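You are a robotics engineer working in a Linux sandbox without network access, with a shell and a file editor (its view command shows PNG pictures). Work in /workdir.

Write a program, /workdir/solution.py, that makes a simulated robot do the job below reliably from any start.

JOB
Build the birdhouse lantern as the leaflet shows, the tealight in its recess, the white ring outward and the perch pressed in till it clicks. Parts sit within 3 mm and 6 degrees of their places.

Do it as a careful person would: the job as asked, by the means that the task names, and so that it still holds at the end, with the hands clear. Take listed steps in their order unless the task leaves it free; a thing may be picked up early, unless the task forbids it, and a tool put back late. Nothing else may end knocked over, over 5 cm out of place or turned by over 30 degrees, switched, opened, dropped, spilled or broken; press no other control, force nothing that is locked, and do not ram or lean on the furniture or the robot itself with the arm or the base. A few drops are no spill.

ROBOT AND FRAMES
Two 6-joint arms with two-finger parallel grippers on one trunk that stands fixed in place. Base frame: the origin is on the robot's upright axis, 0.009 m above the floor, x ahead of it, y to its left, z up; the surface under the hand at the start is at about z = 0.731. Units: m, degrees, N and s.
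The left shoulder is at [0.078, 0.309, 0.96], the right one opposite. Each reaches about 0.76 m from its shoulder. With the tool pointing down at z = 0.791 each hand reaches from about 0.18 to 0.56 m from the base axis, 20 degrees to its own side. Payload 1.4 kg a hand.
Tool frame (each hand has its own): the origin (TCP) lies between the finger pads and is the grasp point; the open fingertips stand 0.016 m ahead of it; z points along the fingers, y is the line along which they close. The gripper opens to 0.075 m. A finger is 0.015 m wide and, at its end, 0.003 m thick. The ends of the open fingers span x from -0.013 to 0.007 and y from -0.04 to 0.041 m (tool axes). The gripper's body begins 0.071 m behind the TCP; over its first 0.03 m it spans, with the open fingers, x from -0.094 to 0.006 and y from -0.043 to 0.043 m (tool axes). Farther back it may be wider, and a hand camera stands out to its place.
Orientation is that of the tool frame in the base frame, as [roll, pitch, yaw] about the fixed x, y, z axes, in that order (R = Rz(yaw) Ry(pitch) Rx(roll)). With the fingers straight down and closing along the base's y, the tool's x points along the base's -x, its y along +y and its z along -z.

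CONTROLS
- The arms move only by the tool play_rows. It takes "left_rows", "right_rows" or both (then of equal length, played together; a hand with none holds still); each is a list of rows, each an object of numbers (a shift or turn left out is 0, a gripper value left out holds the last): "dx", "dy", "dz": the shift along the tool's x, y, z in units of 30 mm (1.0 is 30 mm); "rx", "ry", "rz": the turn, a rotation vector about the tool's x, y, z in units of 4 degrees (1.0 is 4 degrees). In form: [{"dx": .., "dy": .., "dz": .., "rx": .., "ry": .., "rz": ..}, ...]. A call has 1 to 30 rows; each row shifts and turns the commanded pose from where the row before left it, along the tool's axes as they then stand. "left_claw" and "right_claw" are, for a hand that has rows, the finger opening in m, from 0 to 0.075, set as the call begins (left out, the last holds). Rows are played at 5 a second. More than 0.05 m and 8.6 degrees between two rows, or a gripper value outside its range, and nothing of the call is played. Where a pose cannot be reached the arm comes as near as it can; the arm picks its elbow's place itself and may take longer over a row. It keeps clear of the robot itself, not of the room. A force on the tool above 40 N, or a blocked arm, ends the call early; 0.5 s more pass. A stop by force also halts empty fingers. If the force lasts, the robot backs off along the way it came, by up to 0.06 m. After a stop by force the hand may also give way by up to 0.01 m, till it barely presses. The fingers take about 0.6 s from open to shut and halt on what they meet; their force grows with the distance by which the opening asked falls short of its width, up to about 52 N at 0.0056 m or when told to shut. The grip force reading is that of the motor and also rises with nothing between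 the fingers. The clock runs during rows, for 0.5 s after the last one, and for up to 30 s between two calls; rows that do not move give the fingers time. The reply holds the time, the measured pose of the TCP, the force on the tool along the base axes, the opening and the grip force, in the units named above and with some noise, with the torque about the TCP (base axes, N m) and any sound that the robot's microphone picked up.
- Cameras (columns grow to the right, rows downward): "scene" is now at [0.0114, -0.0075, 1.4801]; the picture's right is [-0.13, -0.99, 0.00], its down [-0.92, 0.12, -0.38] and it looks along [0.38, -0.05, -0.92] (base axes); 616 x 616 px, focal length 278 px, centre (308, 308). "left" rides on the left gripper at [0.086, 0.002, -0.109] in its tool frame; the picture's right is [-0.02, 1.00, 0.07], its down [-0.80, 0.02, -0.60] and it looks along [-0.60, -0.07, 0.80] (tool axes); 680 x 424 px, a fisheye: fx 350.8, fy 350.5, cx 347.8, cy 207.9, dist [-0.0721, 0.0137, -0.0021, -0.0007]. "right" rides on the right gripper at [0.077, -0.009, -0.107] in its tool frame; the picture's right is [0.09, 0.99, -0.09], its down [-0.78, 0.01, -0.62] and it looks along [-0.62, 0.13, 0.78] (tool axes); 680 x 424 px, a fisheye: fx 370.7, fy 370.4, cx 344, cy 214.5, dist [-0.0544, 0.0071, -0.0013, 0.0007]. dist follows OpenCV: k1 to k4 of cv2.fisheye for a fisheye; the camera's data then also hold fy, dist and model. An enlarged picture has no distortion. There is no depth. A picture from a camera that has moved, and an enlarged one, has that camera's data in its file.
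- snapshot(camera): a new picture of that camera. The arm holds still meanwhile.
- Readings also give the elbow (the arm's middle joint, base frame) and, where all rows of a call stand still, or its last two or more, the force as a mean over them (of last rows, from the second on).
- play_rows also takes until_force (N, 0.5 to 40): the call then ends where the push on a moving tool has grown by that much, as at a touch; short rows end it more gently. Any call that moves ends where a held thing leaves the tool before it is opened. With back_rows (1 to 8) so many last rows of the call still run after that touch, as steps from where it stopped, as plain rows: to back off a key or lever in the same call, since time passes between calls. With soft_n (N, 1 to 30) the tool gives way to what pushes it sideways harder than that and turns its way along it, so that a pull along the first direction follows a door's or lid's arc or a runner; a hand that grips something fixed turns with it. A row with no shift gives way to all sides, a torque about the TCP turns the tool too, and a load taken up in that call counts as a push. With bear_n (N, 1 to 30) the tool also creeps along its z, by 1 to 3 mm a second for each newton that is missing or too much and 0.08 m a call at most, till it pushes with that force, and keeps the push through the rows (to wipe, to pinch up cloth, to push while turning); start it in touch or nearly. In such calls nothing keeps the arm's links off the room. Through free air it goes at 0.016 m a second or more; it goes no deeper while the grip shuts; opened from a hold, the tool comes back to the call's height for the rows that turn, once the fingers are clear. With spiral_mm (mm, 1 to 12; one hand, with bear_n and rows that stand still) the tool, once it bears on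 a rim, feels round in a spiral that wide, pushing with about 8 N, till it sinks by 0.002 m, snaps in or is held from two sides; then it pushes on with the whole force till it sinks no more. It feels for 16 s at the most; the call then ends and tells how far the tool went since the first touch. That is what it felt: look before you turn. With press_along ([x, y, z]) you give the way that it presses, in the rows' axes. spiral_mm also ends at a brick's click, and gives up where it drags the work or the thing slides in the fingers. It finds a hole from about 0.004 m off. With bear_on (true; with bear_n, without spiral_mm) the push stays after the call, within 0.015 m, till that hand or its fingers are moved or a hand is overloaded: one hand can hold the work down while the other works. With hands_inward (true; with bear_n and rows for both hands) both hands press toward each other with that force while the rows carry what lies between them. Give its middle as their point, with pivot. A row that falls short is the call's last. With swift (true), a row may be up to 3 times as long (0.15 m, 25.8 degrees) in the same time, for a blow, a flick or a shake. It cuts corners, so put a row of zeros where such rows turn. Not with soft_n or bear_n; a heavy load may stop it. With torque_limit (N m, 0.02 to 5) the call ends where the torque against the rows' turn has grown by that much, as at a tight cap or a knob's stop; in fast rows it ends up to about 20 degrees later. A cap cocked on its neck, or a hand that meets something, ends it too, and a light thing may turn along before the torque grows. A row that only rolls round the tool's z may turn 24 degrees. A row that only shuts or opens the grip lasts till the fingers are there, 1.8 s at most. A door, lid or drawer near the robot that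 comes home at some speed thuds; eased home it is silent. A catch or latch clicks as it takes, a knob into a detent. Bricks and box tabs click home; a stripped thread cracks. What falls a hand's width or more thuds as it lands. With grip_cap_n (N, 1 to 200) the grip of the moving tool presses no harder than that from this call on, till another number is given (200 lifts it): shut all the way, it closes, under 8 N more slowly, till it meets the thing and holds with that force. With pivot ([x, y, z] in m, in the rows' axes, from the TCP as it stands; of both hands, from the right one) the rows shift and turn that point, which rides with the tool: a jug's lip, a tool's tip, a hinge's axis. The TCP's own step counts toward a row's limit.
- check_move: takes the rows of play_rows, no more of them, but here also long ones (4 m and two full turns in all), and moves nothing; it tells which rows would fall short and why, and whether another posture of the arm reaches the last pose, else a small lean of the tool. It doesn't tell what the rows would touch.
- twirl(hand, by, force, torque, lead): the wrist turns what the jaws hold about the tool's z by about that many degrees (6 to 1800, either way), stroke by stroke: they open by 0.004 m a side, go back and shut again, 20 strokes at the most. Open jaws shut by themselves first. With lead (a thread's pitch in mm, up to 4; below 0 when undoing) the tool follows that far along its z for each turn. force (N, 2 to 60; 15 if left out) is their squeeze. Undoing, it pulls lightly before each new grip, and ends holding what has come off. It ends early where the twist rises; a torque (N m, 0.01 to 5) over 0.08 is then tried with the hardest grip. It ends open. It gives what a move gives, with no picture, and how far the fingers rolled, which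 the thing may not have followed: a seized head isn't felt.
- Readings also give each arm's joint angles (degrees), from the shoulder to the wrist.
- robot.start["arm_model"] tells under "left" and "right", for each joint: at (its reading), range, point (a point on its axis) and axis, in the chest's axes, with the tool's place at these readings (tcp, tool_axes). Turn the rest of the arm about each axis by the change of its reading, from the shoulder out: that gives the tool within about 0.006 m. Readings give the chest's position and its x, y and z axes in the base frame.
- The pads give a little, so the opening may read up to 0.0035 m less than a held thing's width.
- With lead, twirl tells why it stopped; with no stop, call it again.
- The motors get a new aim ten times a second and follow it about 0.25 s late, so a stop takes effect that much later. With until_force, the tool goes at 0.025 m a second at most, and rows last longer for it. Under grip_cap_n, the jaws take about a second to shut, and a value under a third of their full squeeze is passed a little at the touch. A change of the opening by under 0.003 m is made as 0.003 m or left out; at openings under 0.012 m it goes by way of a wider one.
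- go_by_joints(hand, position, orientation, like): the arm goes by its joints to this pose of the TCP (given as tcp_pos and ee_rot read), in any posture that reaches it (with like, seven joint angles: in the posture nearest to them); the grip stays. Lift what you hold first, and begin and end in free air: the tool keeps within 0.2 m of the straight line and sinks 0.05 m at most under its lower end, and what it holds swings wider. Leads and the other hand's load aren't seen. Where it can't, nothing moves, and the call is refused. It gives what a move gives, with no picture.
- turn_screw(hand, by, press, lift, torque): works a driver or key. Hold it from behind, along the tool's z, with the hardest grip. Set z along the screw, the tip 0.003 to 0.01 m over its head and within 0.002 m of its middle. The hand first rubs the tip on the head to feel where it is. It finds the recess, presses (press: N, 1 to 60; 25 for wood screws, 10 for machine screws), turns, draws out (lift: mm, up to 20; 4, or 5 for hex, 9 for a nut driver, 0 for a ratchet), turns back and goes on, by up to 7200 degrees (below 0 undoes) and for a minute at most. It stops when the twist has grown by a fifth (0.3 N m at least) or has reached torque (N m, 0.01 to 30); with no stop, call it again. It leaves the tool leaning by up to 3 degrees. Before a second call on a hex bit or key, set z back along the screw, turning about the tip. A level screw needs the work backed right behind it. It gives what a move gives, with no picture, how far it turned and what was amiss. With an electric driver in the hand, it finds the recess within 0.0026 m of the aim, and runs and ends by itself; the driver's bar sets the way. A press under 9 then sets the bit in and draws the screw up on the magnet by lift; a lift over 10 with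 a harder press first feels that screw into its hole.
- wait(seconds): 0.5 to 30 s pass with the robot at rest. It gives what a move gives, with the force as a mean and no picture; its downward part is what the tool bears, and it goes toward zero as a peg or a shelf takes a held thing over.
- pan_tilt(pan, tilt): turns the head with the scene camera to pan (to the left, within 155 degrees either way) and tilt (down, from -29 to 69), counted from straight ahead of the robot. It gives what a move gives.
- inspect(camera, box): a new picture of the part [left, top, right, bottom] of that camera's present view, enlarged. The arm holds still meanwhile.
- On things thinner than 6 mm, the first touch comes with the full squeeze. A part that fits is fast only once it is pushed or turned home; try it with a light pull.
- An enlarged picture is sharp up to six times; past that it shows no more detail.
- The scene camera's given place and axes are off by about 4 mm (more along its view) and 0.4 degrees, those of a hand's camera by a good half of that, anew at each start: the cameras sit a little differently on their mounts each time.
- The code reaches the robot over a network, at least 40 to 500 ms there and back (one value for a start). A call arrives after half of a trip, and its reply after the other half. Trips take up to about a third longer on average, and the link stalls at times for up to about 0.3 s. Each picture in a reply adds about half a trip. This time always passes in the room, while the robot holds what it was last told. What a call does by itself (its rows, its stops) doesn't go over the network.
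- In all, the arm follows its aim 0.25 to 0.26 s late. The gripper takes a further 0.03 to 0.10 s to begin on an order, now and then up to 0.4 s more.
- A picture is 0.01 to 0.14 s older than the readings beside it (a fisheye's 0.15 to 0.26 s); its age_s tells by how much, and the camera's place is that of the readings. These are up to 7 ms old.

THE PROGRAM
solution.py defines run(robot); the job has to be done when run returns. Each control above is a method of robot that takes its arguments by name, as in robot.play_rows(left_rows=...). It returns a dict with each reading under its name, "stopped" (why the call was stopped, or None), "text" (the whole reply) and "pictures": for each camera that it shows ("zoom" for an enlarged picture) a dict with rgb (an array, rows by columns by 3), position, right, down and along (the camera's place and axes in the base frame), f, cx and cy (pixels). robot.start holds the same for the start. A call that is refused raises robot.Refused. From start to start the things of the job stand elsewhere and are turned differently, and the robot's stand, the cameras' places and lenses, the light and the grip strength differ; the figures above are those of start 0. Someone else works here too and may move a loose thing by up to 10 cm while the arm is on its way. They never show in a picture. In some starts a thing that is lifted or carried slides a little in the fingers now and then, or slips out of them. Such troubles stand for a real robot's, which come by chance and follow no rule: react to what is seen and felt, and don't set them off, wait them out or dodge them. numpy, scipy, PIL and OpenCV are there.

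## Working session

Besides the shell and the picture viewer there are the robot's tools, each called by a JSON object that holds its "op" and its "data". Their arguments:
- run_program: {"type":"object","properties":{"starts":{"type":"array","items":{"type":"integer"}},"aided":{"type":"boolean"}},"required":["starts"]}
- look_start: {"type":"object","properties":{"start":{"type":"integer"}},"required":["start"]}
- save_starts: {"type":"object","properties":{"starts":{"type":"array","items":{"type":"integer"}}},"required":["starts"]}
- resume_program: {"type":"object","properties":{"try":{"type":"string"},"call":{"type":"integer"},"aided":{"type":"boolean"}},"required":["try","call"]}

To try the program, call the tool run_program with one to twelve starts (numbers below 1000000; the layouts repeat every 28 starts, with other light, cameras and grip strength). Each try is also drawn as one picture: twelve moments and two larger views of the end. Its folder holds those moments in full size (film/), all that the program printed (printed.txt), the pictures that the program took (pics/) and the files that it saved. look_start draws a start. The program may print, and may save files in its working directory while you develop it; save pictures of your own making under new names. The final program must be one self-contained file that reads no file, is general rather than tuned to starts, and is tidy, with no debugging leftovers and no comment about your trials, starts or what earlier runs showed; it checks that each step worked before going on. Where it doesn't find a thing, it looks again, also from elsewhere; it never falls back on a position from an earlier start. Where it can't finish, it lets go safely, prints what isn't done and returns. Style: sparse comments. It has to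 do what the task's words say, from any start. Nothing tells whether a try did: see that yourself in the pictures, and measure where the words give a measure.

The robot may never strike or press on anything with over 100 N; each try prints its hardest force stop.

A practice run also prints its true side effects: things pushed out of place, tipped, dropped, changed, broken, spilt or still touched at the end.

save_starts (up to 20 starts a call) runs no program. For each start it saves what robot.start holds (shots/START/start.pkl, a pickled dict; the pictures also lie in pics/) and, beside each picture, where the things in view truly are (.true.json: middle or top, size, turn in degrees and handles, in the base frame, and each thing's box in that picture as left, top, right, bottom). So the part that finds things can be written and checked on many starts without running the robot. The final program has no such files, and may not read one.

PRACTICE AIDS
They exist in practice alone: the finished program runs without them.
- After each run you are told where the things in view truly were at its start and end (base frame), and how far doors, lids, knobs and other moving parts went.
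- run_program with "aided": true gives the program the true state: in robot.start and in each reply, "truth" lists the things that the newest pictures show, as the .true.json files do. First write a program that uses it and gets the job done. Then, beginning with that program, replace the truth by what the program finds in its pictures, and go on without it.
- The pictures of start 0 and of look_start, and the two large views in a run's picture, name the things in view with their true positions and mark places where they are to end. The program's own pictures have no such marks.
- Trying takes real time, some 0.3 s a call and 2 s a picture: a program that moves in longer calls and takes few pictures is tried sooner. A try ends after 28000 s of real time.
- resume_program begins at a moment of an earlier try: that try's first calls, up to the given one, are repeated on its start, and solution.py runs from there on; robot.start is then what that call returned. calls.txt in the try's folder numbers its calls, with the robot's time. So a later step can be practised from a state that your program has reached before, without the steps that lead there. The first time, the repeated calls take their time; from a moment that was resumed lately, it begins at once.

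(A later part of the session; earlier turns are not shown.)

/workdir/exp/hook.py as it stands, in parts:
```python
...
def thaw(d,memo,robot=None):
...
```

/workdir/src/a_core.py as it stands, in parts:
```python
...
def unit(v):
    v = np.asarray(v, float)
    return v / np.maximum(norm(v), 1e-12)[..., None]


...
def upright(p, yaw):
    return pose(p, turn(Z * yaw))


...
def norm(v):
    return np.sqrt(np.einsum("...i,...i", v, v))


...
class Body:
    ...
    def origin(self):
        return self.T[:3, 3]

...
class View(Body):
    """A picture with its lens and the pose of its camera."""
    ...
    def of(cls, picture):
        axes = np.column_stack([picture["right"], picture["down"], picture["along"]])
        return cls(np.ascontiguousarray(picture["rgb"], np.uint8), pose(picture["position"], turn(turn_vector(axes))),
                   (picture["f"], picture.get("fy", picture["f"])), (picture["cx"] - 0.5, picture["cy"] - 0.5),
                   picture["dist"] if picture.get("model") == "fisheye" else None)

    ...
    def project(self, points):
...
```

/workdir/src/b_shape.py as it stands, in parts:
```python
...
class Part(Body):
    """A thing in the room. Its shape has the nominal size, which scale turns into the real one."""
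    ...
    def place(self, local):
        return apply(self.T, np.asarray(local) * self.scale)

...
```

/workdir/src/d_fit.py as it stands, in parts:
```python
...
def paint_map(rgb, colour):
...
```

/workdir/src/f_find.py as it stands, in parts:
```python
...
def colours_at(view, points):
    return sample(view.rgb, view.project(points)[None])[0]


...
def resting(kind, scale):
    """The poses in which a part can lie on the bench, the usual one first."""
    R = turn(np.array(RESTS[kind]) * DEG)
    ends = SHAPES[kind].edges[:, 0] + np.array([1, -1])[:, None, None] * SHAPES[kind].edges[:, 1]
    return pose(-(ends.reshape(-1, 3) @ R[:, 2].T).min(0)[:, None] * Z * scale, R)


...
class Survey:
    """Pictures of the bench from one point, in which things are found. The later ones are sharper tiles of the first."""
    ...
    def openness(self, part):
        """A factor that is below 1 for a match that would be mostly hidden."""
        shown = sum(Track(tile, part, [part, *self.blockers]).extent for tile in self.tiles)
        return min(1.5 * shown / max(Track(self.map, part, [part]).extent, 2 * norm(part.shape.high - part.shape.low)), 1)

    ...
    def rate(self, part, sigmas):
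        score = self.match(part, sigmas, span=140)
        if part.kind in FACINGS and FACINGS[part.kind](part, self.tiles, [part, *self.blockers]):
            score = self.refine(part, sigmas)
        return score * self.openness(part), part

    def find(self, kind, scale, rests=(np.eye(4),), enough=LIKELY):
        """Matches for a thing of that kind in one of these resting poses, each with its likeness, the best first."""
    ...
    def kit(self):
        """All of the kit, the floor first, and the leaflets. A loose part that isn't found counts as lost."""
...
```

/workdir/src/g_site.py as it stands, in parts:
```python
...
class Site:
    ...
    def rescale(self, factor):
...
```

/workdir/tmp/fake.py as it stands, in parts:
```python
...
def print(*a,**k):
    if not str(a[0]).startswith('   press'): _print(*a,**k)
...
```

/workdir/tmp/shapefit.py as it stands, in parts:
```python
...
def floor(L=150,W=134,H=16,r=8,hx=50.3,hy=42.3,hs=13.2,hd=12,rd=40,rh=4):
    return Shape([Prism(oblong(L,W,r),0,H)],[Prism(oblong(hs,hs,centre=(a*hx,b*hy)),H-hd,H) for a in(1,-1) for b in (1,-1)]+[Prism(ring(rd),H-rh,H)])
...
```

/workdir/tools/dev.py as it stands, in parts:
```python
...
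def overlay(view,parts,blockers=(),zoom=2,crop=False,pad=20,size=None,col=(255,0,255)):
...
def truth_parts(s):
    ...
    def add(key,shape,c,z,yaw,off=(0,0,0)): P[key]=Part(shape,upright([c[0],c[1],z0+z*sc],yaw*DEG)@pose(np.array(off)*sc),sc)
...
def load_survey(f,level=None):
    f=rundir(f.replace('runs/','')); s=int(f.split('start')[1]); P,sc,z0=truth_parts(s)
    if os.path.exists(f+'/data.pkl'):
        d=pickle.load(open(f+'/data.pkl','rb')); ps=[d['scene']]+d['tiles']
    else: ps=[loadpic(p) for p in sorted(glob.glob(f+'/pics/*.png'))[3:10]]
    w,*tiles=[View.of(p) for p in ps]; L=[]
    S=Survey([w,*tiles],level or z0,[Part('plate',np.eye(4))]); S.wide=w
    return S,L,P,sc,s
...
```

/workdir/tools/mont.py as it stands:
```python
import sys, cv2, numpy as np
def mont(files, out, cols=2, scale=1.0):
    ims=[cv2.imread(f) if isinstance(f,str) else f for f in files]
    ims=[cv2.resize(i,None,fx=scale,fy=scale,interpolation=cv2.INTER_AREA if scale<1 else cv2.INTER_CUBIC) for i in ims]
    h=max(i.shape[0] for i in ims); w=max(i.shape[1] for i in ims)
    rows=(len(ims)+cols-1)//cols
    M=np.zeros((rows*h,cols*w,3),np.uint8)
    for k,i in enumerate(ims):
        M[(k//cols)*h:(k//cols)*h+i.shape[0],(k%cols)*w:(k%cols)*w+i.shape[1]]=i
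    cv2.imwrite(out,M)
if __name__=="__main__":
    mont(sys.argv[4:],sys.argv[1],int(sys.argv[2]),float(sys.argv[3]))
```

View /workdir/runs/068_start390/film.png

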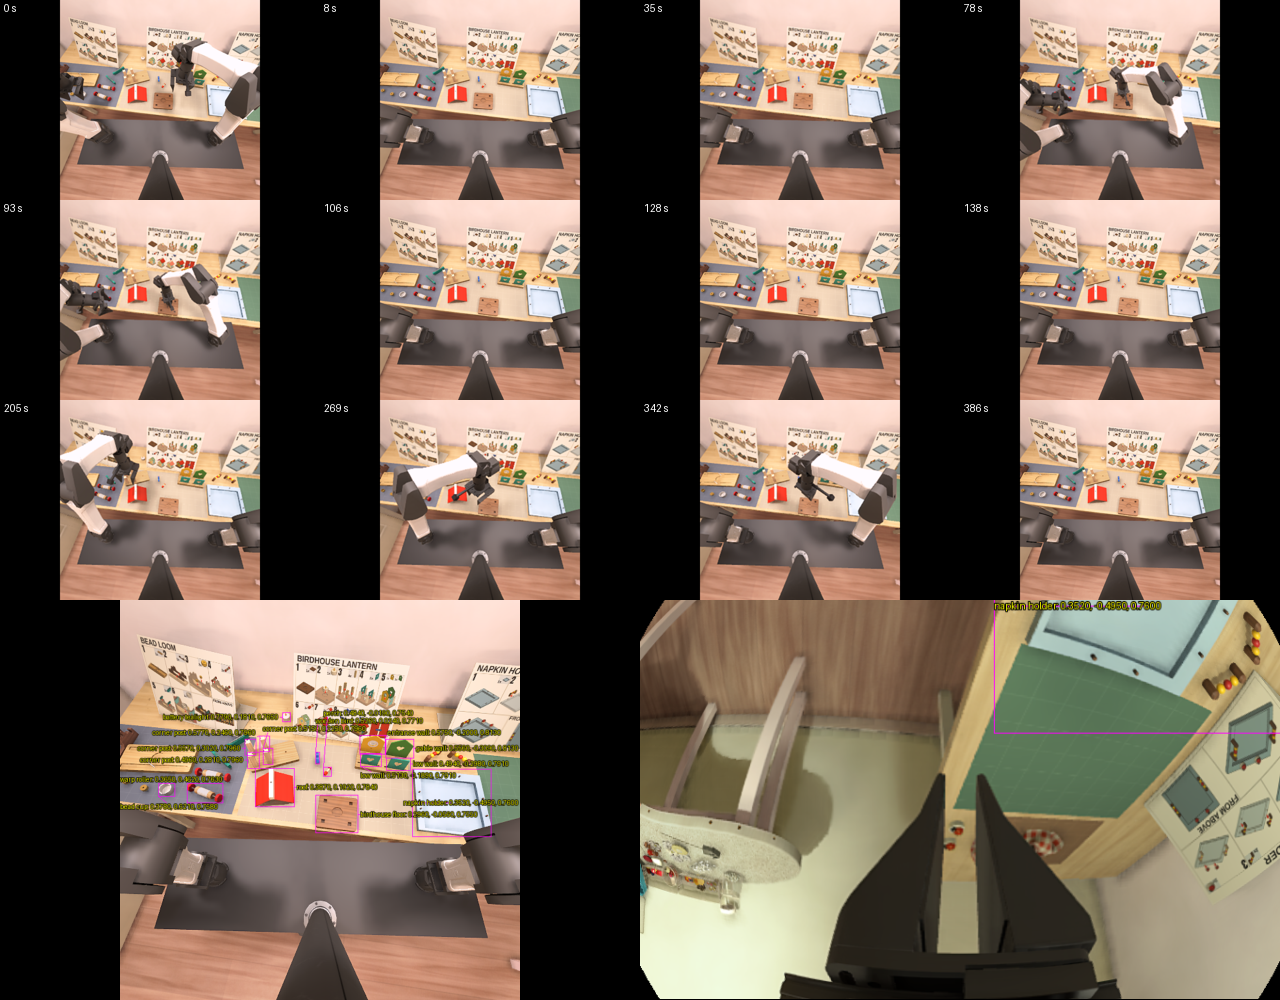

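```bash
cd /workdir && cat src/f_find.py
```

```text
# ---------------------------------------------------------------- finding things on the bench

# the colour by which a thing is spotted, and the width of that patch (m)
PATCHES = {"floor": ("brown", 0.12), "roof": ("red", 0.12), "bird": ("blue", 0.022), "perch": ("red", 0.015),
           "tealight": ("white", 0.034), "gable wall": ("green", 0.06), "entrance wall": ("yellow", 0.06),
           "low wall": ("teal", 0.06)}
FLAT = [(90, 0, 0), (-90, 0, 0)]
RESTS = {"tealight": [(0, 0, 0), (90, 0, 0), (137, 0, 0)], "roof": [(0, 0, 0), *FLAT, (0, 135, 0), (0, -135, 0)],
         "post": [*FLAT, (0, 0, 0), (180, 0, 0)], "bird": [(0, 0, 0), *FLAT], "perch": [(0, 0, 0)]} | dict.fromkeys(WALLS, FLAT[:1])
HALF_TURN = np.diag([-1.0, -1, 1, 1])
FINE = (2, 1.2, 0.7, 0.4)
FOUND, LIKELY, SURE, CERTAIN = 0.48, 0.6, 0.7, 0.8


def overhead(views, f=700):
    """Joins pictures of the scene camera into one that looks straight down."""
    right = unit(views[0].T[:3, 0] * (1, 1, 0))
    R, size = np.column_stack([right, np.cross(-Z, right), -Z]), (int(1.8 * f), int(1.25 * f))
    centre, rgb = (size[0] / 2, size[1] + 0.12 * f), np.zeros((*size[::-1], 3), np.uint8)

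    def lens(focal, middle):
        return np.array([[focal, 0, middle[0]], [0, focal, middle[1]], [0, 0, 1]])

    for view in views:
        H = lens(f, centre) @ R.T @ view.T[:3, :3] @ np.linalg.inv(lens(view.f[0], view.centre))
        cv2.warpPerspective(view.rgb, H, size, rgb, borderMode=cv2.BORDER_TRANSPARENT)
    return View(rgb, pose(views[0].origin, R), f, centre)


def likeness(tracks):
    """How well fitted tracks agree with their pictures in edges and in colour, from 0 to 1."""
    tracks = [t for t in tracks if len(t.edges)]
    total = sum(t.extent for t in tracks)
    return sum(t.support * (0.4 + 0.6 * t.paint()) * t.extent for t in tracks) / (total + 0.005)


def spread_of(part, sigmas):
    """A doubt along the part's own axes if it has a seat, and along those of the bench if it lies free."""
    return part.doubt(sigmas, None if part.parent else pose(part.middle))


def best_first(scored):
    return sorted(scored, key=lambda entry: -entry[0])


def surest(scored, name, least=FOUND):
    if not scored or best_first(scored)[0][0] < least:
        raise Trouble(f"the {name} is not in sight")
    return best_first(scored)[0][1:]


def on_face(leaflet, across=range(-200, 201, 20), up=range(20, 301, 20)):
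    return leaflet.place(grid(across, up, [0]) @ LEAFLET_FACE / 1000)


def colours_at(view, points):
    return sample(view.rgb, view.project(points)[None])[0]


def print_marks(view, leaflet):
    """How much a leaflet's face looks like paper with a bold title, from 0 to 1."""
    paper = np.median(colours_at(view, on_face(leaflet)), 0) + 1
    rim = np.mean(norm(colours_at(view, on_face(leaflet, up=(14, 150, 286))) / paper - 1) < 0.25)
    title = colours_at(view, on_face(leaflet, range(-200, 0, 2), (298, 303, 308))).reshape(5, -1, 3)
    ink = np.median((title.max(-1) < 0.72 * paper.max()).mean(1))
    return min(ink / 0.25, (1 - ink) / 0.2, 1) * min(rim / 0.7, 1) * (paper.min() > 0.68 * paper.max())


def find_leaflets(view, level, shown):
    """The leaflets, which stand side by side. They hide neither each other nor the things that are shown."""
    found, leaflets = [], []
    for u, v, swing in grid(np.linspace(0.06, 0.94, 9), np.linspace(0.3, 0.55, 4), (-45, -15, 15, 45)):
        foot = view.on_level(view.size * (u, v), level)
        part = Part("leaflet", upright(foot, np.arctan2(foot[1], foot[0]) + (swing - 90) * DEG))
        found.append((search(view, [part], part, part.doubt([40, 40, 20, 0, 0, 7]), (), 60), part))
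    found = [(search(view, [p], p, p.doubt([12, 12, 20, 0, 0, 3]), (), 130) * print_marks(view, p), p)
             for _, p in best_first(found)[:60]]
    for score, part in best_first(found):
        part.rescale((view.origin[2] - level) / (view.origin[2] - part.origin[2]), view.origin)
        apart = all(abs(p.local(part.origin)[0]) > 0.44 for p in leaflets) and norm(part.origin[:2]) > 0.5
        marks = np.concatenate([(p.middle + 4 * p.corners) / 5 for p in shown] + [on_face(p) for p in leaflets])
        plain = view.sees(part.middle) and not part.hides(marks, view.origin).any()
        if score > 0.26 and apart and plain:
            leaflets.append(part)
    return leaflets


def resting(kind, scale):
    """The poses in which a part can lie on the bench, the usual one first."""
    R = turn(np.array(RESTS[kind]) * DEG)
    ends = SHAPES[kind].edges[:, 0] + np.array([1, -1])[:, None, None] * SHAPES[kind].edges[:, 1]
    return pose(-(ends.reshape(-1, 3) @ R[:, 2].T).min(0)[:, None] * Z * scale, R)


def in_sight(view, points, blockers):
    hidden = [blocker.hides(points.reshape(-1, 3), view.origin).reshape(points.shape[:-1]) for blocker in blockers]
    return view.sees(points) & ~np.any(hidden, 0)


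def face_ring(wall, views, blockers):
    """Turns the entrance wall round if the pictures so far show its white ring on the other face. Tells whether it did."""
    for view in views:
        facing = -unit(wall.local(view.origin) - Z * 0.072)[1]
        band, paint = (wall.place(np.c_[ring(size, (0, 72)), np.full(24, 2.6 * np.sign(facing))] @ SIDEWAYS / 1000)
                       for size in (35, 52))
        shown = in_sight(view, band, blockers) & view.sees(paint)
        band, paint = (sample(view.rgb, view.project(points)[None]) for points in (band, paint))
        shown &= paint_map(paint, "yellow")[0] > 0.5
        pale = band[0].min(1) / (band[0].max(1) + 1.0) - paint[0].min(1) / (paint[0].max(1) + 1.0)
        weight = facing * abs(facing) * (abs(facing) * view.density(wall.middle) > 300)
        wall.signs = wall.signs - Y * weight * np.where(pale > 0.2, 1, -1)[shown].sum()
    if wrong := wall.signs[1] > 0.15:
        wall.seat, wall.signs = wall.seat @ HALF_TURN, -wall.signs
    return wrong


def face_grooves(post, views, blockers):
    """Turns a post by quarters till its grooves are where the pictures so far show them. Tells whether it did."""
    across = np.array([-6.2, 6.2, -1.6, -0.8, 0, 0.8, 1.6])[:, None]
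    for view, face in itertools.product(views, (X, Y, -X, -Y)):
        stripe = np.linspace(6 * Z, 74 * Z, 12) + 10.3 * face
        notch = np.linspace(7 * face, 8.6 * face, 3) + 80.3 * Z
        for line, normal in ((stripe, face), (notch, Z)):
            facing = unit(post.local(view.origin) - line[1] / 1000) @ normal
            if facing > max(0.25, 500 / view.density(post.middle)):
                points = post.place((line[:, None] + across * np.cross(Z, face)) / 1000)
                colours = sample(view.rgb, view.project(points))[in_sight(view, points, blockers).all(1)] + 8.0
                contrast = abs(np.log(colours[:, 2:, None] / colours[:, None, :2])).mean(-1).min(-1).max(-1)
                post.signs = post.signs + face * np.clip(contrast / 0.24 - 1, -1, 1).sum()
    turns = turn(np.arange(4)[:, None] * Z * np.pi / 2)
    k = (turns @ (X + Y) @ post.signs + (2, 0, 0, 0)).argmax()
    post.seat, post.signs = post.seat @ pose(R=turns[k]), post.signs @ turns[k]
    return k > 0


FACINGS = {"post": face_grooves, "entrance wall": face_ring}


class Clutter(Body):
    """The brightly painted pieces of other kits that a survey shows, taken as low lumps."""

    def __init__(self, survey):
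        super().__init__(np.eye(4))
        view, self.top = survey.map.shrunk(0.25), survey.level + 0.034
        painted = paint_map(view.rgb, "red") + paint_map(view.rgb, "teal") > 0.9
        points = view.on_level(np.argwhere(painted)[:, ::-1], survey.level + 0.015)
        for blocker, offset in itertools.product(survey.blockers, np.c_[ring(0.02, sides=5), np.full(5, -0.014)]):
            points = points[~blocker.hides(points + offset, view.origin) & (blocker.distance(points) > 0.015)]
        self.tree = KDTree(points[:, :2])

    def distance(self, points):
        found = points[..., 2] - self.top
        low = found < 0.03
        found[low] = np.maximum(found[low], self.tree.query(points[low, :2], distance_upper_bound=0.07)[0] - 0.004)
        return found


def changes(now, then):
    """A picture that is white where two pictures from one place differ by more than their exposure."""
    ratio = np.log(np.divide(*(cv2.GaussianBlur(view.rgb + 30.0, (0, 0), 2) for view in (now, then))))
    return View(np.uint8(255 * (abs(ratio - np.median(ratio, (0, 1))) > 0.06)), now.seat, now.f, now.centre)


class Traces:
    """Where a lost part may lie: near the kit, and hidden from the scene camera or changed since its first survey."""

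    def __init__(self, site, scene, kind):
        view = self.view = overhead(list(map(changes, scene.views, site.first_survey.views))).shrunk(0.25)
        points = view.on_level(np.indices(view.size).T, scene.level + 0.024)
        suspect = (view.rgb.max(-1) > 60) | ~in_sight(view, points, scene.blockers)
        twins = [part for part in site.all_of(kind) if not part.lost]
        self.mask = cv2.dilate(np.float32(suspect), None) * site.on_bench(points, 0.2) * in_sight(view, points, twins)

    def cover(self, part, shifts=np.zeros((1, 3))):
        """The share of the part that lies in such places, for each shift of it."""
        points = 0.8 * part.place(part.shape.points[::3]) + 0.2 * part.middle
        return sample(self.mask, self.view.project(points + shifts[:, None])).mean(1)


class Survey:
    """Pictures of the bench from one point, in which things are found. The later ones are sharper tiles of the first."""

    def __init__(self, views, level, blockers):
        self.map, self.tiles = (overhead(views), views[1:]) if views[1:] else (views[0], views)
        self.views, self.level, self.blockers, self.traces, self.size_doubt = views, level, list(blockers), None, 0.0

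    def doubt(self, part, sigmas):
        """A thing of unknown size looks as if it were nearer or farther."""
        sight = np.r_[part.middle - self.map.origin, 0 * Z] * self.size_doubt
        return spread_of(part, sigmas) + np.outer(sight, sight)

    def refine(self, part, sigmas, others=(), riders=()):
        group = [part, *riders]
        tracks = [Track(tile, member, [*group, *others, *self.blockers]) for tile in self.tiles for member in group]
        fit(tracks, {part: self.doubt(part, sigmas)}, FINE)
        return likeness(tracks)

    def match(self, part, sigmas, riders=(), span=90):
        """Fits a thing, with what rides on it, from within these spreads. Gives their likeness."""
        search(self.map, [part, *riders], part, self.doubt(part, sigmas), [part, *riders, *self.blockers], span)
        return self.refine(part, np.minimum(sigmas, (3, 3, 8, 3, 3, 3)), (), riders)

    def openness(self, part):
        """A factor that is below 1 for a match that would be mostly hidden."""
        shown = sum(Track(tile, part, [part, *self.blockers]).extent for tile in self.tiles)
        return min(1.5 * shown / max(Track(self.map, part, [part]).extent, 2 * norm(part.shape.high - part.shape.low)), 1)

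    def seeds(self, part, by_colour):
        """Shifts that would put the part on each patch of its colour, or all over the bench, and their spread (mm)."""
        if by_colour:
            (colour, width), chart = PATCHES[part.kind], chart_of(self.map, 0.5)
            uv = 2 * chart.patches(colour, width * chart.view.f[0] / (self.map.origin[2] - self.level))
            painted = [solid for solid in part.shape.solids if solid.colour == colour][-1]
            mark, spread = part.place((painted.low + painted.high) @ painted.axes / 2), 5 + 160 * width
            count = 120 if colour == "white" else 20
        else:
            pitch = 30 if self.traces else 120
            uv = grid(*(np.arange(pitch / 2, n, pitch) for n in self.map.size))
            mark, spread, count = part.middle, pitch / 4.8, len(uv)
        spots = self.map.on_level(uv, mark[2])
        near = np.min([norm((spots - arm_base(hand))[:, :2]) for hand in HANDS], 0) < 0.8
        if self.traces and near.any():
            near &= self.traces.cover(part, spots - mark) > 0.55
        return spots[near][in_sight(self.map, spots[near] + Z * 0.02, self.blockers)][:count] - mark, spread

    def distinct(self, found, count=8):
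        kept = []
        for _, part in best_first(found):
            if len(kept) < count and all(norm(part.corners - p.corners).max() > 0.006 for p in kept):
                if not self.traces or self.traces.cover(part) > 0.75:
                    kept.append(part)
        return kept

    def rate(self, part, sigmas):
        score = self.match(part, sigmas, span=140)
        if part.kind in FACINGS and FACINGS[part.kind](part, self.tiles, [part, *self.blockers]):
            score = self.refine(part, sigmas)
        return score * self.openness(part), part

    def find(self, kind, scale, rests=(np.eye(4),), enough=LIKELY):
        """Matches for a thing of that kind in one of these resting poses, each with its likeness, the best first."""
        models = [Part(kind, upright(Z * self.level, yaw * DEG) @ rest, scale)
                  for rest in rests for yaw in range(0, 360 if lean_of(rest) else SYMMETRY.get(kind, 360), 30)]
        matches = []
        for by_colour in (True, False) if kind in PATCHES else (False,):
            found = []
            for model in models:
                shifts, spread = self.seeds(model, by_colour)
                for part in map(model.at, shifted(model.T, shifts)):
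                    doubt = self.doubt(part, [spread, spread, 0, 0, 0, 7])
                    found.append((search(self.map, [part], part, doubt, [part], 70), part))
            matches = best_first(matches + [self.rate(part, [3, 3, 0, 0, 0, 4]) for part in self.distinct(found)])
            if matches and (matches[0][0] > enough or self.traces and kind != "tealight"):
                break
        return matches

    def settle(self, part):
        """Moves a match along the line of sight till it rests on the bench or on something there."""
        shifts = np.arange(0.08, -0.25, -0.002)[:, None] * unit(part.middle - self.map.origin)
        points = part.place(part.shape.points) + shifts[:, None]
        gaps = np.min([points[..., 2] - self.level] + [b.distance(points) + 0.002 for b in self.blockers], (0, 2))
        part.put(shifted(part.T, shifts[(gaps > -0.001).argmax()]))

    def gap_around(self, part):
        return min(blocker.distance(part.place(part.shape.points)).min() for blocker in self.blockers)

    def prop(self, part):
        """Fits a match that rests on something else."""
        part.askew = True
        for sigmas in ([4, 4, 4, 5, 5, 5], [2, 2, 2, 2, 2, 2]):
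            self.settle(part)
            self.match(part, sigmas)
        self.settle(part)
        return self.rate(part, [1, 1, 1, 2, 2, 2])[0] * (self.gap_around(part) < 0.005), part

    def find_askew(self, near):
        """Matches that lie or lean on something, about where this one is."""
        if (upon := self.prop(copy.copy(near)))[0] > CERTAIN:
            return [upon]
        found, centre, reach = [], near.shape.corners.mean(0) * near.scale, 130 * norm(near.shape.high - near.shape.low)
        for R in Rotation.random(400, 0).as_matrix():
            part = near.at(pose(near.middle - R @ centre, R))
            found.append((search(self.map, [part], part, spread_of(part, [reach, reach, 0, 9, 9, 9]), [part], 36), part))
        return [(score - 0.06, part) for score, part in (upon, *map(self.prop, self.distinct(found, 16)))]

    def sightings(self, part):
        """Batches of matches for a lost part: in its rack or old place, resting on the bench, and lying anyhow."""
        for haunt in part.haunts:
            match = Part(part.kind, haunt.seat, part.scale, haunt.parent)
            sigmas = [4, 0.3, 0, 4, 0, 0.5] if haunt.parent and part.kind in WALLS else [2, 2, 0, 0, 0, 4]
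            if haunt.parent and haunt.chain[-1].kind == "floor":
                match, sigmas = part.at(haunt.T), [4, 4, 8, 4, 4, 4]
                match.askew = True
            yield [self.rate(match, sigmas)]
        level, fallen = self.find(part.kind, part.scale, resting(part.kind, part.scale)), part.middle[2] < self.level
        for k, (score, match) in enumerate(level):
            if all(norm(match.middle - other.middle) > 0.05 for _, other in level[:k]):
                room = self.gap_around(match)
                doubtful = room < (0.015 if fallen or score < LIKELY else -0.003)
                yield [(score + (0.03 if room > -0.003 else -0.1), match)] + (self.find_askew(match) if doubtful else [])

    def stand_walls(self, rack, walls):
        """Fits a rack and then its walls, which slide and lean in their slots. Gives their likeness."""
        parts = [rack, *walls]
        search(self.map, [rack], rack, rack.doubt([3, 3, 0, 0, 0, 1.5]), [*parts, *self.blockers], 250)
        self.refine(rack, [2, 2, 0, 0, 0, 1], parts)
        for wall in walls:
            search(self.map, [wall], wall, wall.doubt([4, 0.3, 0, 4, 0, 0.5]), parts)
        return np.mean([self.refine(wall, [2, 0.4, 0, 2, 0, 0.7], parts) for wall in walls])

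    def follow(self, root, riders):
        """Whether a thing is seen where it was. A rack or the floor is followed up to a hand's length."""
        homes = {part: part.seat for part in (root, *riders)}
        trials, walls = [(FOUND, homes)], riders * (root.kind == "wall rack")
        for spread, swing, yaw in [(3, 2, 0)] + [(40, 10, yaw) for yaw in (0, 40, -40) if root.kind not in RESTS]:
            if best_first(trials)[0][0] < SURE:
                root.seat = homes[root] @ upright(0 * Z, yaw * DEG)
                for wall in walls:
                    wall.seat = pose(wall.lodged[:3, 3], np.round(wall.seat[:3, :3]))
                score = self.match(root, [spread, spread, 0, 0, 0, swing], riders)
                if walls:
                    self.stand_walls(root, walls)
                    score = self.refine(root, [1, 1, 0, 0, 0, 1], (), riders)
                trials.append((score, {part: part.seat for part in homes}))
                for part in homes:
                    part.seat = best_first(trials)[0][1][part]
        return best_first(trials)[0][0] > FOUND

    def post_rack(self, scale):
        """The rack and its posts, each turned as its grooves show."""
        found = []
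        for (_, match), yaw in itertools.product(self.find("post rack", scale), (0, np.pi)):
            rack = match.at(match.T @ upright(0 * Z, yaw))
            posts = [Part("post", spot(x, y, 16, 0, scale), scale, rack) for x, y in RACK_SOCKETS]
            found.append((np.mean([self.refine(post, [1, 1, 0, 0, 0, 4], [rack, *posts]) for post in posts]), rack, posts))
        rack, posts = surest(found, "post rack")
        for post in posts:
            face_grooves(post, self.tiles, [rack, *posts, *self.blockers])
            self.refine(post, [0.5, 0.5, 0.5, 0, 0, 3], [rack, *posts])
        return [rack, *posts]

    def wall_rack(self, scale):
        """The rack and its walls, the entrance wall turned as its white ring shows."""
        found, gables = [], self.find("gable wall", scale, [pose(Z * 0.005)], enough=0.35)
        for (_, gable), (x, y) in itertools.product(gables[:3], RACK_SLOTS):
            rack = Part("wall rack", gable.T @ inverse(spot(x, y, 5, 0, scale)), scale)
            order = (("gable wall", x, y), ("entrance wall", -x, y), ("low wall", x, -y), ("low wall", -x, -y))
            parts = [rack] + [Part(kind, spot(a, b, 5, 0, scale), scale, rack) for kind, a, b in order]
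            found.append((search(self.map, parts, rack, rack.doubt([8, 8, 0, 0, 0, 4], gable.T), parts, 130), parts))
        (parts,) = surest([(self.stand_walls(parts[0], parts[1:]), parts) for _, parts in best_first(found)[:1]], "wall rack")
        face_ring(parts[2], self.tiles, parts)
        return parts

    def kit(self):
        """All of the kit, the floor first, and the leaflets. A loose part that isn't found counts as lost."""
        self.size_doubt = 0.035
        eye, (floor,) = self.map.origin, surest(self.find("floor", 0.99, enough=CERTAIN), "floor", CERTAIN)
        self.size_doubt = 0.0
        floor.rescale((eye[2] - self.level) / (eye[2] - floor.origin[2]), eye)
        parts = [floor, *self.wall_rack(floor.scale)]
        leaflets = find_leaflets(self.views[0], self.level, parts)
        self.blockers += parts + leaflets
        parts += self.post_rack(floor.scale)
        self.blockers += parts[-5:]
        for kind in ("roof", "bird", "perch", "tealight"):
            matches = self.find(kind, floor.scale, resting(kind, floor.scale)[:1])
            score, part = matches[0] if matches else (0, Part(kind, np.eye(4), floor.scale))
            part.lost = score < FOUND
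            parts.append(part)
            self.blockers.append(part)
        return parts, leaflets
```

```bash
cd /workdir && ls tmp/*.py | tr '\n' ' ' && cat > tmp/t390.py <<'E'
exec(open('/workdir/tools/dev.py').read())
S,L,P,sc,s=load_survey(sys.argv[1],0.74)
def f(s,kind,*a,old=Survey.find,**k):
    r=old(s,kind,*a,**k); print(kind,[(round(q,2),(p.middle*1000).round().astype(int).tolist()[:2]) for q,p in r[:8]]); return r
Survey.find=f
parts,leaf=S.kit(); print([ (l.origin*1000).round() for l in leaf], P['tealight'].middle)
t=P['tealight']; t2=copy.copy(t); t2.rescale((S.map.origin[2]-S.level)/(S.map.origin[2]-t.origin[2]),S.map.origin)
S.blockers.pop(); print(S.rate(t2,[5,5,0,0,0,4])[0],S.openness(t2),t2.middle)
a=overlay(S.map,parts+leaf,size=1100)
ims=[overlay(S.map,[],crop=[t2],pad=40,size=360),overlay(S.map,[t2],S.blockers,crop=[t2],pad=40,size=360),overlay(S.map,[parts[-1]],crop=True,pad=40,size=360)]
mont(ims,'tmp/b.png',3); b=cv2.imread('tmp/b.png'); b=cv2.resize(b,(a.shape[1],b.shape[0]*a.shape[1]//b.shape[1])); cv2.imwrite('tmp/a.png',np.vstack([a,b]))
E
python3 tmp/t390.py 068_start390
```

```text
tmp/b66.py tmp/back.py tmp/birdfind.py tmp/birdhsv.py tmp/c.py tmp/c1.py tmp/cal.py tmp/calf.py tmp/calg.py tmp/calh.py tmp/calt.py tmp/col.py tmp/col2.py tmp/col3.py tmp/d1.py tmp/d18.py tmp/d2.py tmp/d26.py tmp/d3.py tmp/d4.py tmp/dp.py tmp/e.py tmp/e1.py tmp/e2.py tmp/e3.py tmp/e4.py tmp/e5.py tmp/e6.py tmp/edge.py tmp/eh.py tmp/eh2.py tmp/err.py tmp/fake.py tmp/feas.py tmp/fg.py tmp/finger.py tmp/fl.py tmp/fric.py tmp/g1.py tmp/gapat.py tmp/gs.py tmp/h2.py tmp/h3.py tmp/hand.py tmp/hunt.py tmp/land.py tmp/lowq.py tmp/maps.py tmp/mc.py tmp/mem.py tmp/mem2.py tmp/pl.py tmp/plan.py tmp/pp.py tmp/pv.py tmp/q.py tmp/r74.py tmp/reach.py tmp/reach2.py tmp/ringv.py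 tmp/roofoff.py tmp/roofoff2.py tmp/s1.py tmp/s15.py tmp/s2.py tmp/s35.py tmp/see.py tmp/seed.py tmp/sf2.py tmp/shapefit.py tmp/skew.py tmp/slid.py tmp/spots.py tmp/surv.py tmp/t.py tmp/t26.py tmp/tips.py tmp/tug.py tmp/v1.py tmp/v_a.py tmp/v_b.py tmp/when.py tmp/why.py tmp/x.py floor [(np.float64(0.98), [350, -18]), (np.float64(0.98), [350, -18]), (np.float64(0.55), [388, -36]), (np.float64(0.46), [587, 184]), (np.float64(0.43), [621, -239]), (np.float64(0.39), [357, -19]), (np.float64(0.15), [529, 618]), (np.float64(0.13), [561, 647])]
gable wall [(np.float64(0.5), [564, -314]), (np.float64(0.49), [564, -314]), (np.float64(0.26), [546, -258]), (np.float64(0.26), [584, -324]), (np.float64(0.25), [587, -326]), (np.float64(0.22), [548, -321]), (np.float64(0.22), [549, -263]), (np.float64(0.17), [611, -376])]
post rack [(np.float64(0.73), [566, 215]), (np.float64(0.72), [566, 215]), (np.float64(0.58), [339, -420]), (np.float64(0.48), [341, 12]), (np.float64(0.32), [386, 218]), (np.float64(0.16), [579, 607]), (np.float64(0.06), [531, 659]), (np.float64(0.04), [549, -254])]
roof [(np.float64(0.91), [398, 191]), (np.float64(0.91), [398, 191]), (np.float64(0.32), [359, -29]), (np.float64(0.27), [413, 174]), (np.float64(0.27), [363, -29]), (np.float64(0.22), [334, -18]), (np.float64(0.21), [273, 118]), (np.float64(0.15), [274, 408])]
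bird [(np.float64(0.97), [541, 21]), (np.float64(0.77), [541, 21]), (np.float64(0.75), [541, 21]), (np.float64(0.0), [241, -555]), (np.float64(0.0), [245, -568]), (np.float64(0.0), [247, -571]), (np.float64(0.0), [240, -550]), (np.float64(0.0), [257, -605])]
perch [(np.float64(0.89), [495, -22]), (np.float64(0.52), [489, -18]), (np.float64(0.2), [474, 176]), (np.float64(0.17), [476, 184]), (np.float64(0.17), [467, 150]), (np.float64(0.05), [473, 215]), (np.float64(0.0), [412, 532]), (np.float64(0.0), [465, 214])]
tealight [(np.float64(0.57), [348, -18]), (np.float64(0.54), [796, 178]), (np.float64(0.53), [796, 178]), (np.float64(0.33), [386, 475]), (np.float64(0.32), [569, -3]), (np.float64(0.12), [626, -231]), (np.float64(0.1), [629, -226]), (np.float64(0.09), [399, 524])]
[array([ 628., -756.,  740.]), array([739., 601., 740.]), array([660., -72., 740.])] [0.779  0.181  0.7628]
0.5384459890025582 0.7005066584313019 [0.796  0.1782 0.7559]
```

View /workdir/tmp/a.png

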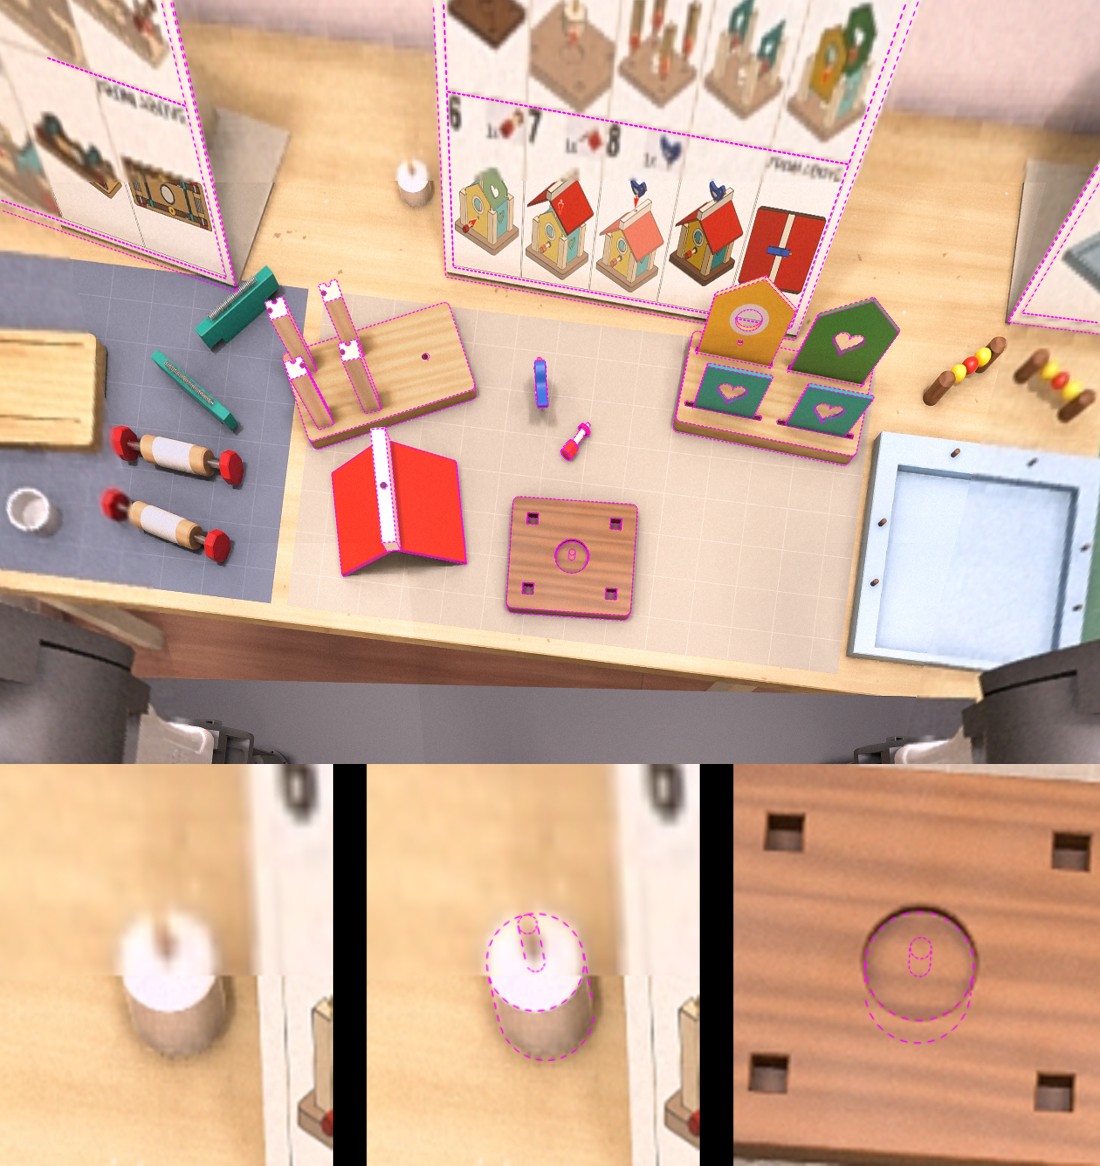

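```bash
cd /workdir && cat > tmp/cover.py <<'E'
exec(open('/workdir/tools/dev.py').read())
R=[];H=[]
for f in sorted(glob.glob('shots/*/start.pkl')):
    s=int(f.split('/')[1]); st=pickle.load(open(f,'rb')); v=View.of(st['pictures']['scene']); P,sc,z0=truth_parts(s)
    uv=(v.project(np.concatenate([p.corners for p in P.values()]))-v.centre)/v.f
    c=(v.project(np.array([.45,0,.74]))-v.centre)/v.f
    R.append([s,*uv.min(0),*uv.max(0),*c,*st['head pan, tilt'],v.f[0]])
R=np.array(R); print('n',len(R)); print(R.min(0)); print(R.max(0)); print(R[np.argsort(R[:,2])[:8]]); print(R[np.argsort(-R[:,4])[:3]]); print(R[np.argsort(R[:,1])[:2]],R[np.argsort(-R[:,3])[:2]])
E
python3 tmp/cover.py
cat > tmp/white.py <<'E'
exec(open('/workdir/tools/dev.py').read())
seen=set()
for d in sorted(glob.glob('runs/0[4-6]*_start*'))[::-1]:
    s=int(d.split('start')[1]); js=sorted(glob.glob(d+'/job01[0-9].pkl'))
    if s in seen or not js or s%2!=int(sys.argv[1]): continue
    try: job,_=thaw(pickle.load(open(js[0],'rb')),{}); S,L,P,sc,s=load_survey(d,job.site.level)
    except Exception as e: continue
    seen.add(s); S.blockers=[p for p in job.site.things if p.kind!='tealight']+list(job.site.arms)
    def white(p):
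        w=np.sort(paint_map(colours_at(S.map,(3*p.place(p.shape.points)+p.middle)/4)[None],'white')[0]); return np.quantile(w,.75)
    ms=S.find('tealight',job.floor.scale,resting('tealight',job.floor.scale)[:1],enough=0)
    rec=Part('tealight',upright(job.floor.origin-unit(job.floor.origin-S.map.origin)*(1,1,0)*.004,0),job.floor.scale); rq=S.rate(rec,[3,3,0,0,0,4])[0]
    true=lambda p:norm(S.map.project(p.middle)-S.map.project(P['tealight'].middle))<22
    t=[(q,white(p)) for q,p in ms if true(p)][:1]; f=[(q,white(p)) for q,p in ms if not true(p)][:1]
    print(s,'true',np.round(t,2).ravel(),'false',np.round(f,2).ravel(),'recess',np.round([rq,white(rec)],2),flush=True)
E
(python3 tmp/white.py 0 > tmp/o1 2>&1 & python3 tmp/white.py 1 > tmp/o2 2>&1; wait; cat tmp/o1 tmp/o2 | sed 's/true //; s/false //; s/recess //' | paste - - )
```

```text
n 114
[  0.      -0.5111  -0.4942   0.2394   0.0479  -0.2091  -0.1615 -20.8     49.1    229.5   ]
[179.      -0.2645  -0.0485   0.5558   0.4308   0.3462   0.2173  34.6     68.5    319.9   ]
[[155.      -0.3427  -0.4942   0.5061   0.0766  -0.0069  -0.0942  -0.7     65.     270.1   ]
 [165.      -0.4796  -0.4937   0.3844   0.0507  -0.1437  -0.1346 -14.1     67.9    255.8   ]
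 [158.      -0.4492  -0.4416   0.3624   0.0479  -0.083   -0.1071  -8.2     66.     270.5   ]
 [102.      -0.4239  -0.44     0.3852   0.0592  -0.064   -0.1018  -6.3     65.6    239.7   ]
 [ 15.      -0.4766  -0.4241   0.3845   0.0976  -0.1109  -0.0556 -11.      63.5    234.7   ]
 [109.      -0.3824  -0.4094   0.4617   0.1319  -0.0788  -0.0568  -7.8     63.4    241.4   ]
 [112.      -0.3228  -0.3991   0.4728   0.1081  -0.0196  -0.1502  -1.9     67.9    263.7   ]
 [118.      -0.4606  -0.3986   0.3732   0.0832  -0.1642  -0.0789 -16.3     65.3    267.6   ]]
[[ 84.      -0.3882  -0.0485   0.3701   0.4308  -0.0777   0.1737  -7.7     51.5    230.8   ]
 [150.      -0.4613  -0.0806   0.2394   0.4304  -0.0097   0.2155  -1.      49.1    241.2   ]
 [ 57.      -0.453   -0.0778   0.2808   0.4223   0.0819   0.1426   8.1     53.1    237.2   ]]
[[130.      -0.5111  -0.0859   0.2921   0.3764  -0.1365   0.2173 -13.4     49.8    244.1   ]
 [135.      -0.5087  -0.11     0.3069   0.3521  -0.045    0.0823  -4.5     56.     275.4   ]] [[103.      -0.34    -0.078    0.5558   0.4057   0.1401   0.0965  13.9     56.     233.6   ]
 [142.      -0.2705  -0.2613   0.5224   0.1545   0.0821   0.0077   8.2     60.     239.6   ]]
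390 [0.54 1.  ] [0.33 1.  ] [0.58 0.03]	368 [0.71 0.95] [0.31 1.  ] [0.6  0.06]
332 [0.86 1.  ] [0.52 0.89] [0.6 0. ]	326 [] [0.34 1.  ] [0.62 0.  ]
314 [0.79 0.89] [0.37 0.51] [0.61 0.  ]	298 [0.86 1.  ] [0.41 1.  ] [0.57 0.07]
276 [0.81 1.  ] [0.31 1.  ] [0.57 0.01]	270 [0.86 1.  ] [0.4 1. ] [0.51 0.02]
258 [0.88 1.  ] [0.3  0.97] [0.63 0.14]	248 [0.82 1.  ] [0.3 1. ] [0.51 0.08]
242 [0.84 1.  ] [0.37 1.  ] [0.61 0.  ]	230 [] [0.4 1. ] [0.62 0.14]
214 [0.85 1.  ] [0.33 0.98] [0.56 0.02]	206 [0.79 1.  ] [0.36 1.  ] [0.64 0.08]
202 [0.82 1.  ] [0.5  0.64] [0.56 0.  ]	82 [0.75 0.69] [0.33 0.98] [0.59 0.  ]
74 [0.74 0.88] [0.32 0.87] [0.57 0.02]	66 [0.84 1.  ] [0.34 1.  ] [0.64 0.01]
62 [0.81 1.  ] [0.45 0.9 ] [0.64 0.1 ]	58 [0.82 0.96] [0.36 0.19] [0.59 0.02]
78 [0.76 0.55] [0.51 0.54] [0.54 0.  ]	60 [0.75 0.83] [0.44 0.23] [0.62 0.01]
54 [0.8  0.89] [0.39 1.  ] [0.58 0.1 ]	42 [0.85 1.  ] [0.37 0.  ] [0.57 0.07]
40 [0.83 1.  ] [0.4  0.46] [0.67 0.04]	36 [0.85 1.  ] [0.35 0.74] [0.56 0.07]
4 [0.81 1.  ] [0.36 0.98] [0.67 0.19]	26 [0.72 0.64] [0.28 0.17] [0.57 0.04]
24 [0.82 1.  ] [0.32 0.98] [0.6  0.08]	20 [0.86 1.  ] [0.37 0.69] [0.56 0.01]
18 [0.8 1. ] [0.33 1.  ] [0.56 0.02]	6 [0.81 1.  ] [0.36 1.  ] [0.59 0.  ]
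2 [0.81 0.89] [0.37 0.99] [0.55 0.02]	10 [0.75 1.  ] [0.33 1.  ] [0.62 0.  ]
389 [0.81 0.91] [0.49 0.76] [0.53 0.03]	381 [0.8 0.8] [0.3  0.43] [0.61 0.  ]
375 [0.84 0.96] [0.37 1.  ] [0.62 0.  ]	369 [0.85 1.  ] [0.28 0.87] [0.57 0.08]
323 [0.89 1.  ] [0.5 1. ] [0.62 0.14]	329 [0.78 0.93] [0.27 0.85] [0.58 0.01]
325 [0.8  0.96] [0.21 0.67] [0.63 0.  ]	319 [0.79 0.85] [0.45 0.29] [0.6  0.02]
295 [0.78 0.89] [0.37 0.54] [0.51 0.  ]	273 [0.8  0.87] [0.52 0.63] [0.63 0.  ]
267 [0.87 1.  ] [0.46 0.89] [0.66 0.18]	245 [0.85 1.  ] [0.42 1.  ] [0.58 0.  ]
239 [0.81 1.  ] [0.42 0.88] [0.62 0.01]	213 [0.81 0.87] [0.54 0.13] [0.6  0.04]
211 [0.84 1.  ] [0.48 0.97] [0.58 0.  ]	217 [0.81 0.97] [0.44 0.72] [0.56 0.  ]
207 [0.79 0.71] [0.28 0.9 ] [0.59 0.  ]	73 [0.8  0.56] [0.31 0.82] [0.62 0.01]
71 [0.82 0.99] [0.44 0.81] [0.54 0.05]	81 [0.81 0.88] [0.55 0.84] [0.58 0.09]
75 [0.84 1.  ] [0.35 0.99] [0.65 0.1 ]	69 [0.81 1.  ] [0.44 0.96] [0.56 0.01]
63 [0.84 0.92] [0.28 0.72] [0.63 0.05]	61 [0.75 0.79] [0.22 0.92] [0.58 0.01]
39 [0.76 0.77] [0.22 0.9 ] [0.62 0.  ]	17 [0.78 0.65] [0.24 0.89] [0.58 0.  ]
41 [0.8 1. ] [0.3  0.67] [0.6  0.06]	5 [0.84 1.  ] [0.58 0.15] [0.58 0.15]
25 [0.79 0.72] [0.56 0.47] [0.57 0.  ]	11 [0.85 0.94] [0.4 1. ] [0.61 0.03]
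3 [0.88 1.  ] [0.28 0.65] [0.6 0. ]	23 [0.78 0.96] [0.24 0.99] [0.58 0.  ]
9 [0.85 1.  ] [0.52 1.  ] [0.56 0.02]	15 [0.83 1.  ] [0.32 1.  ] [0.63 0.  ]
```

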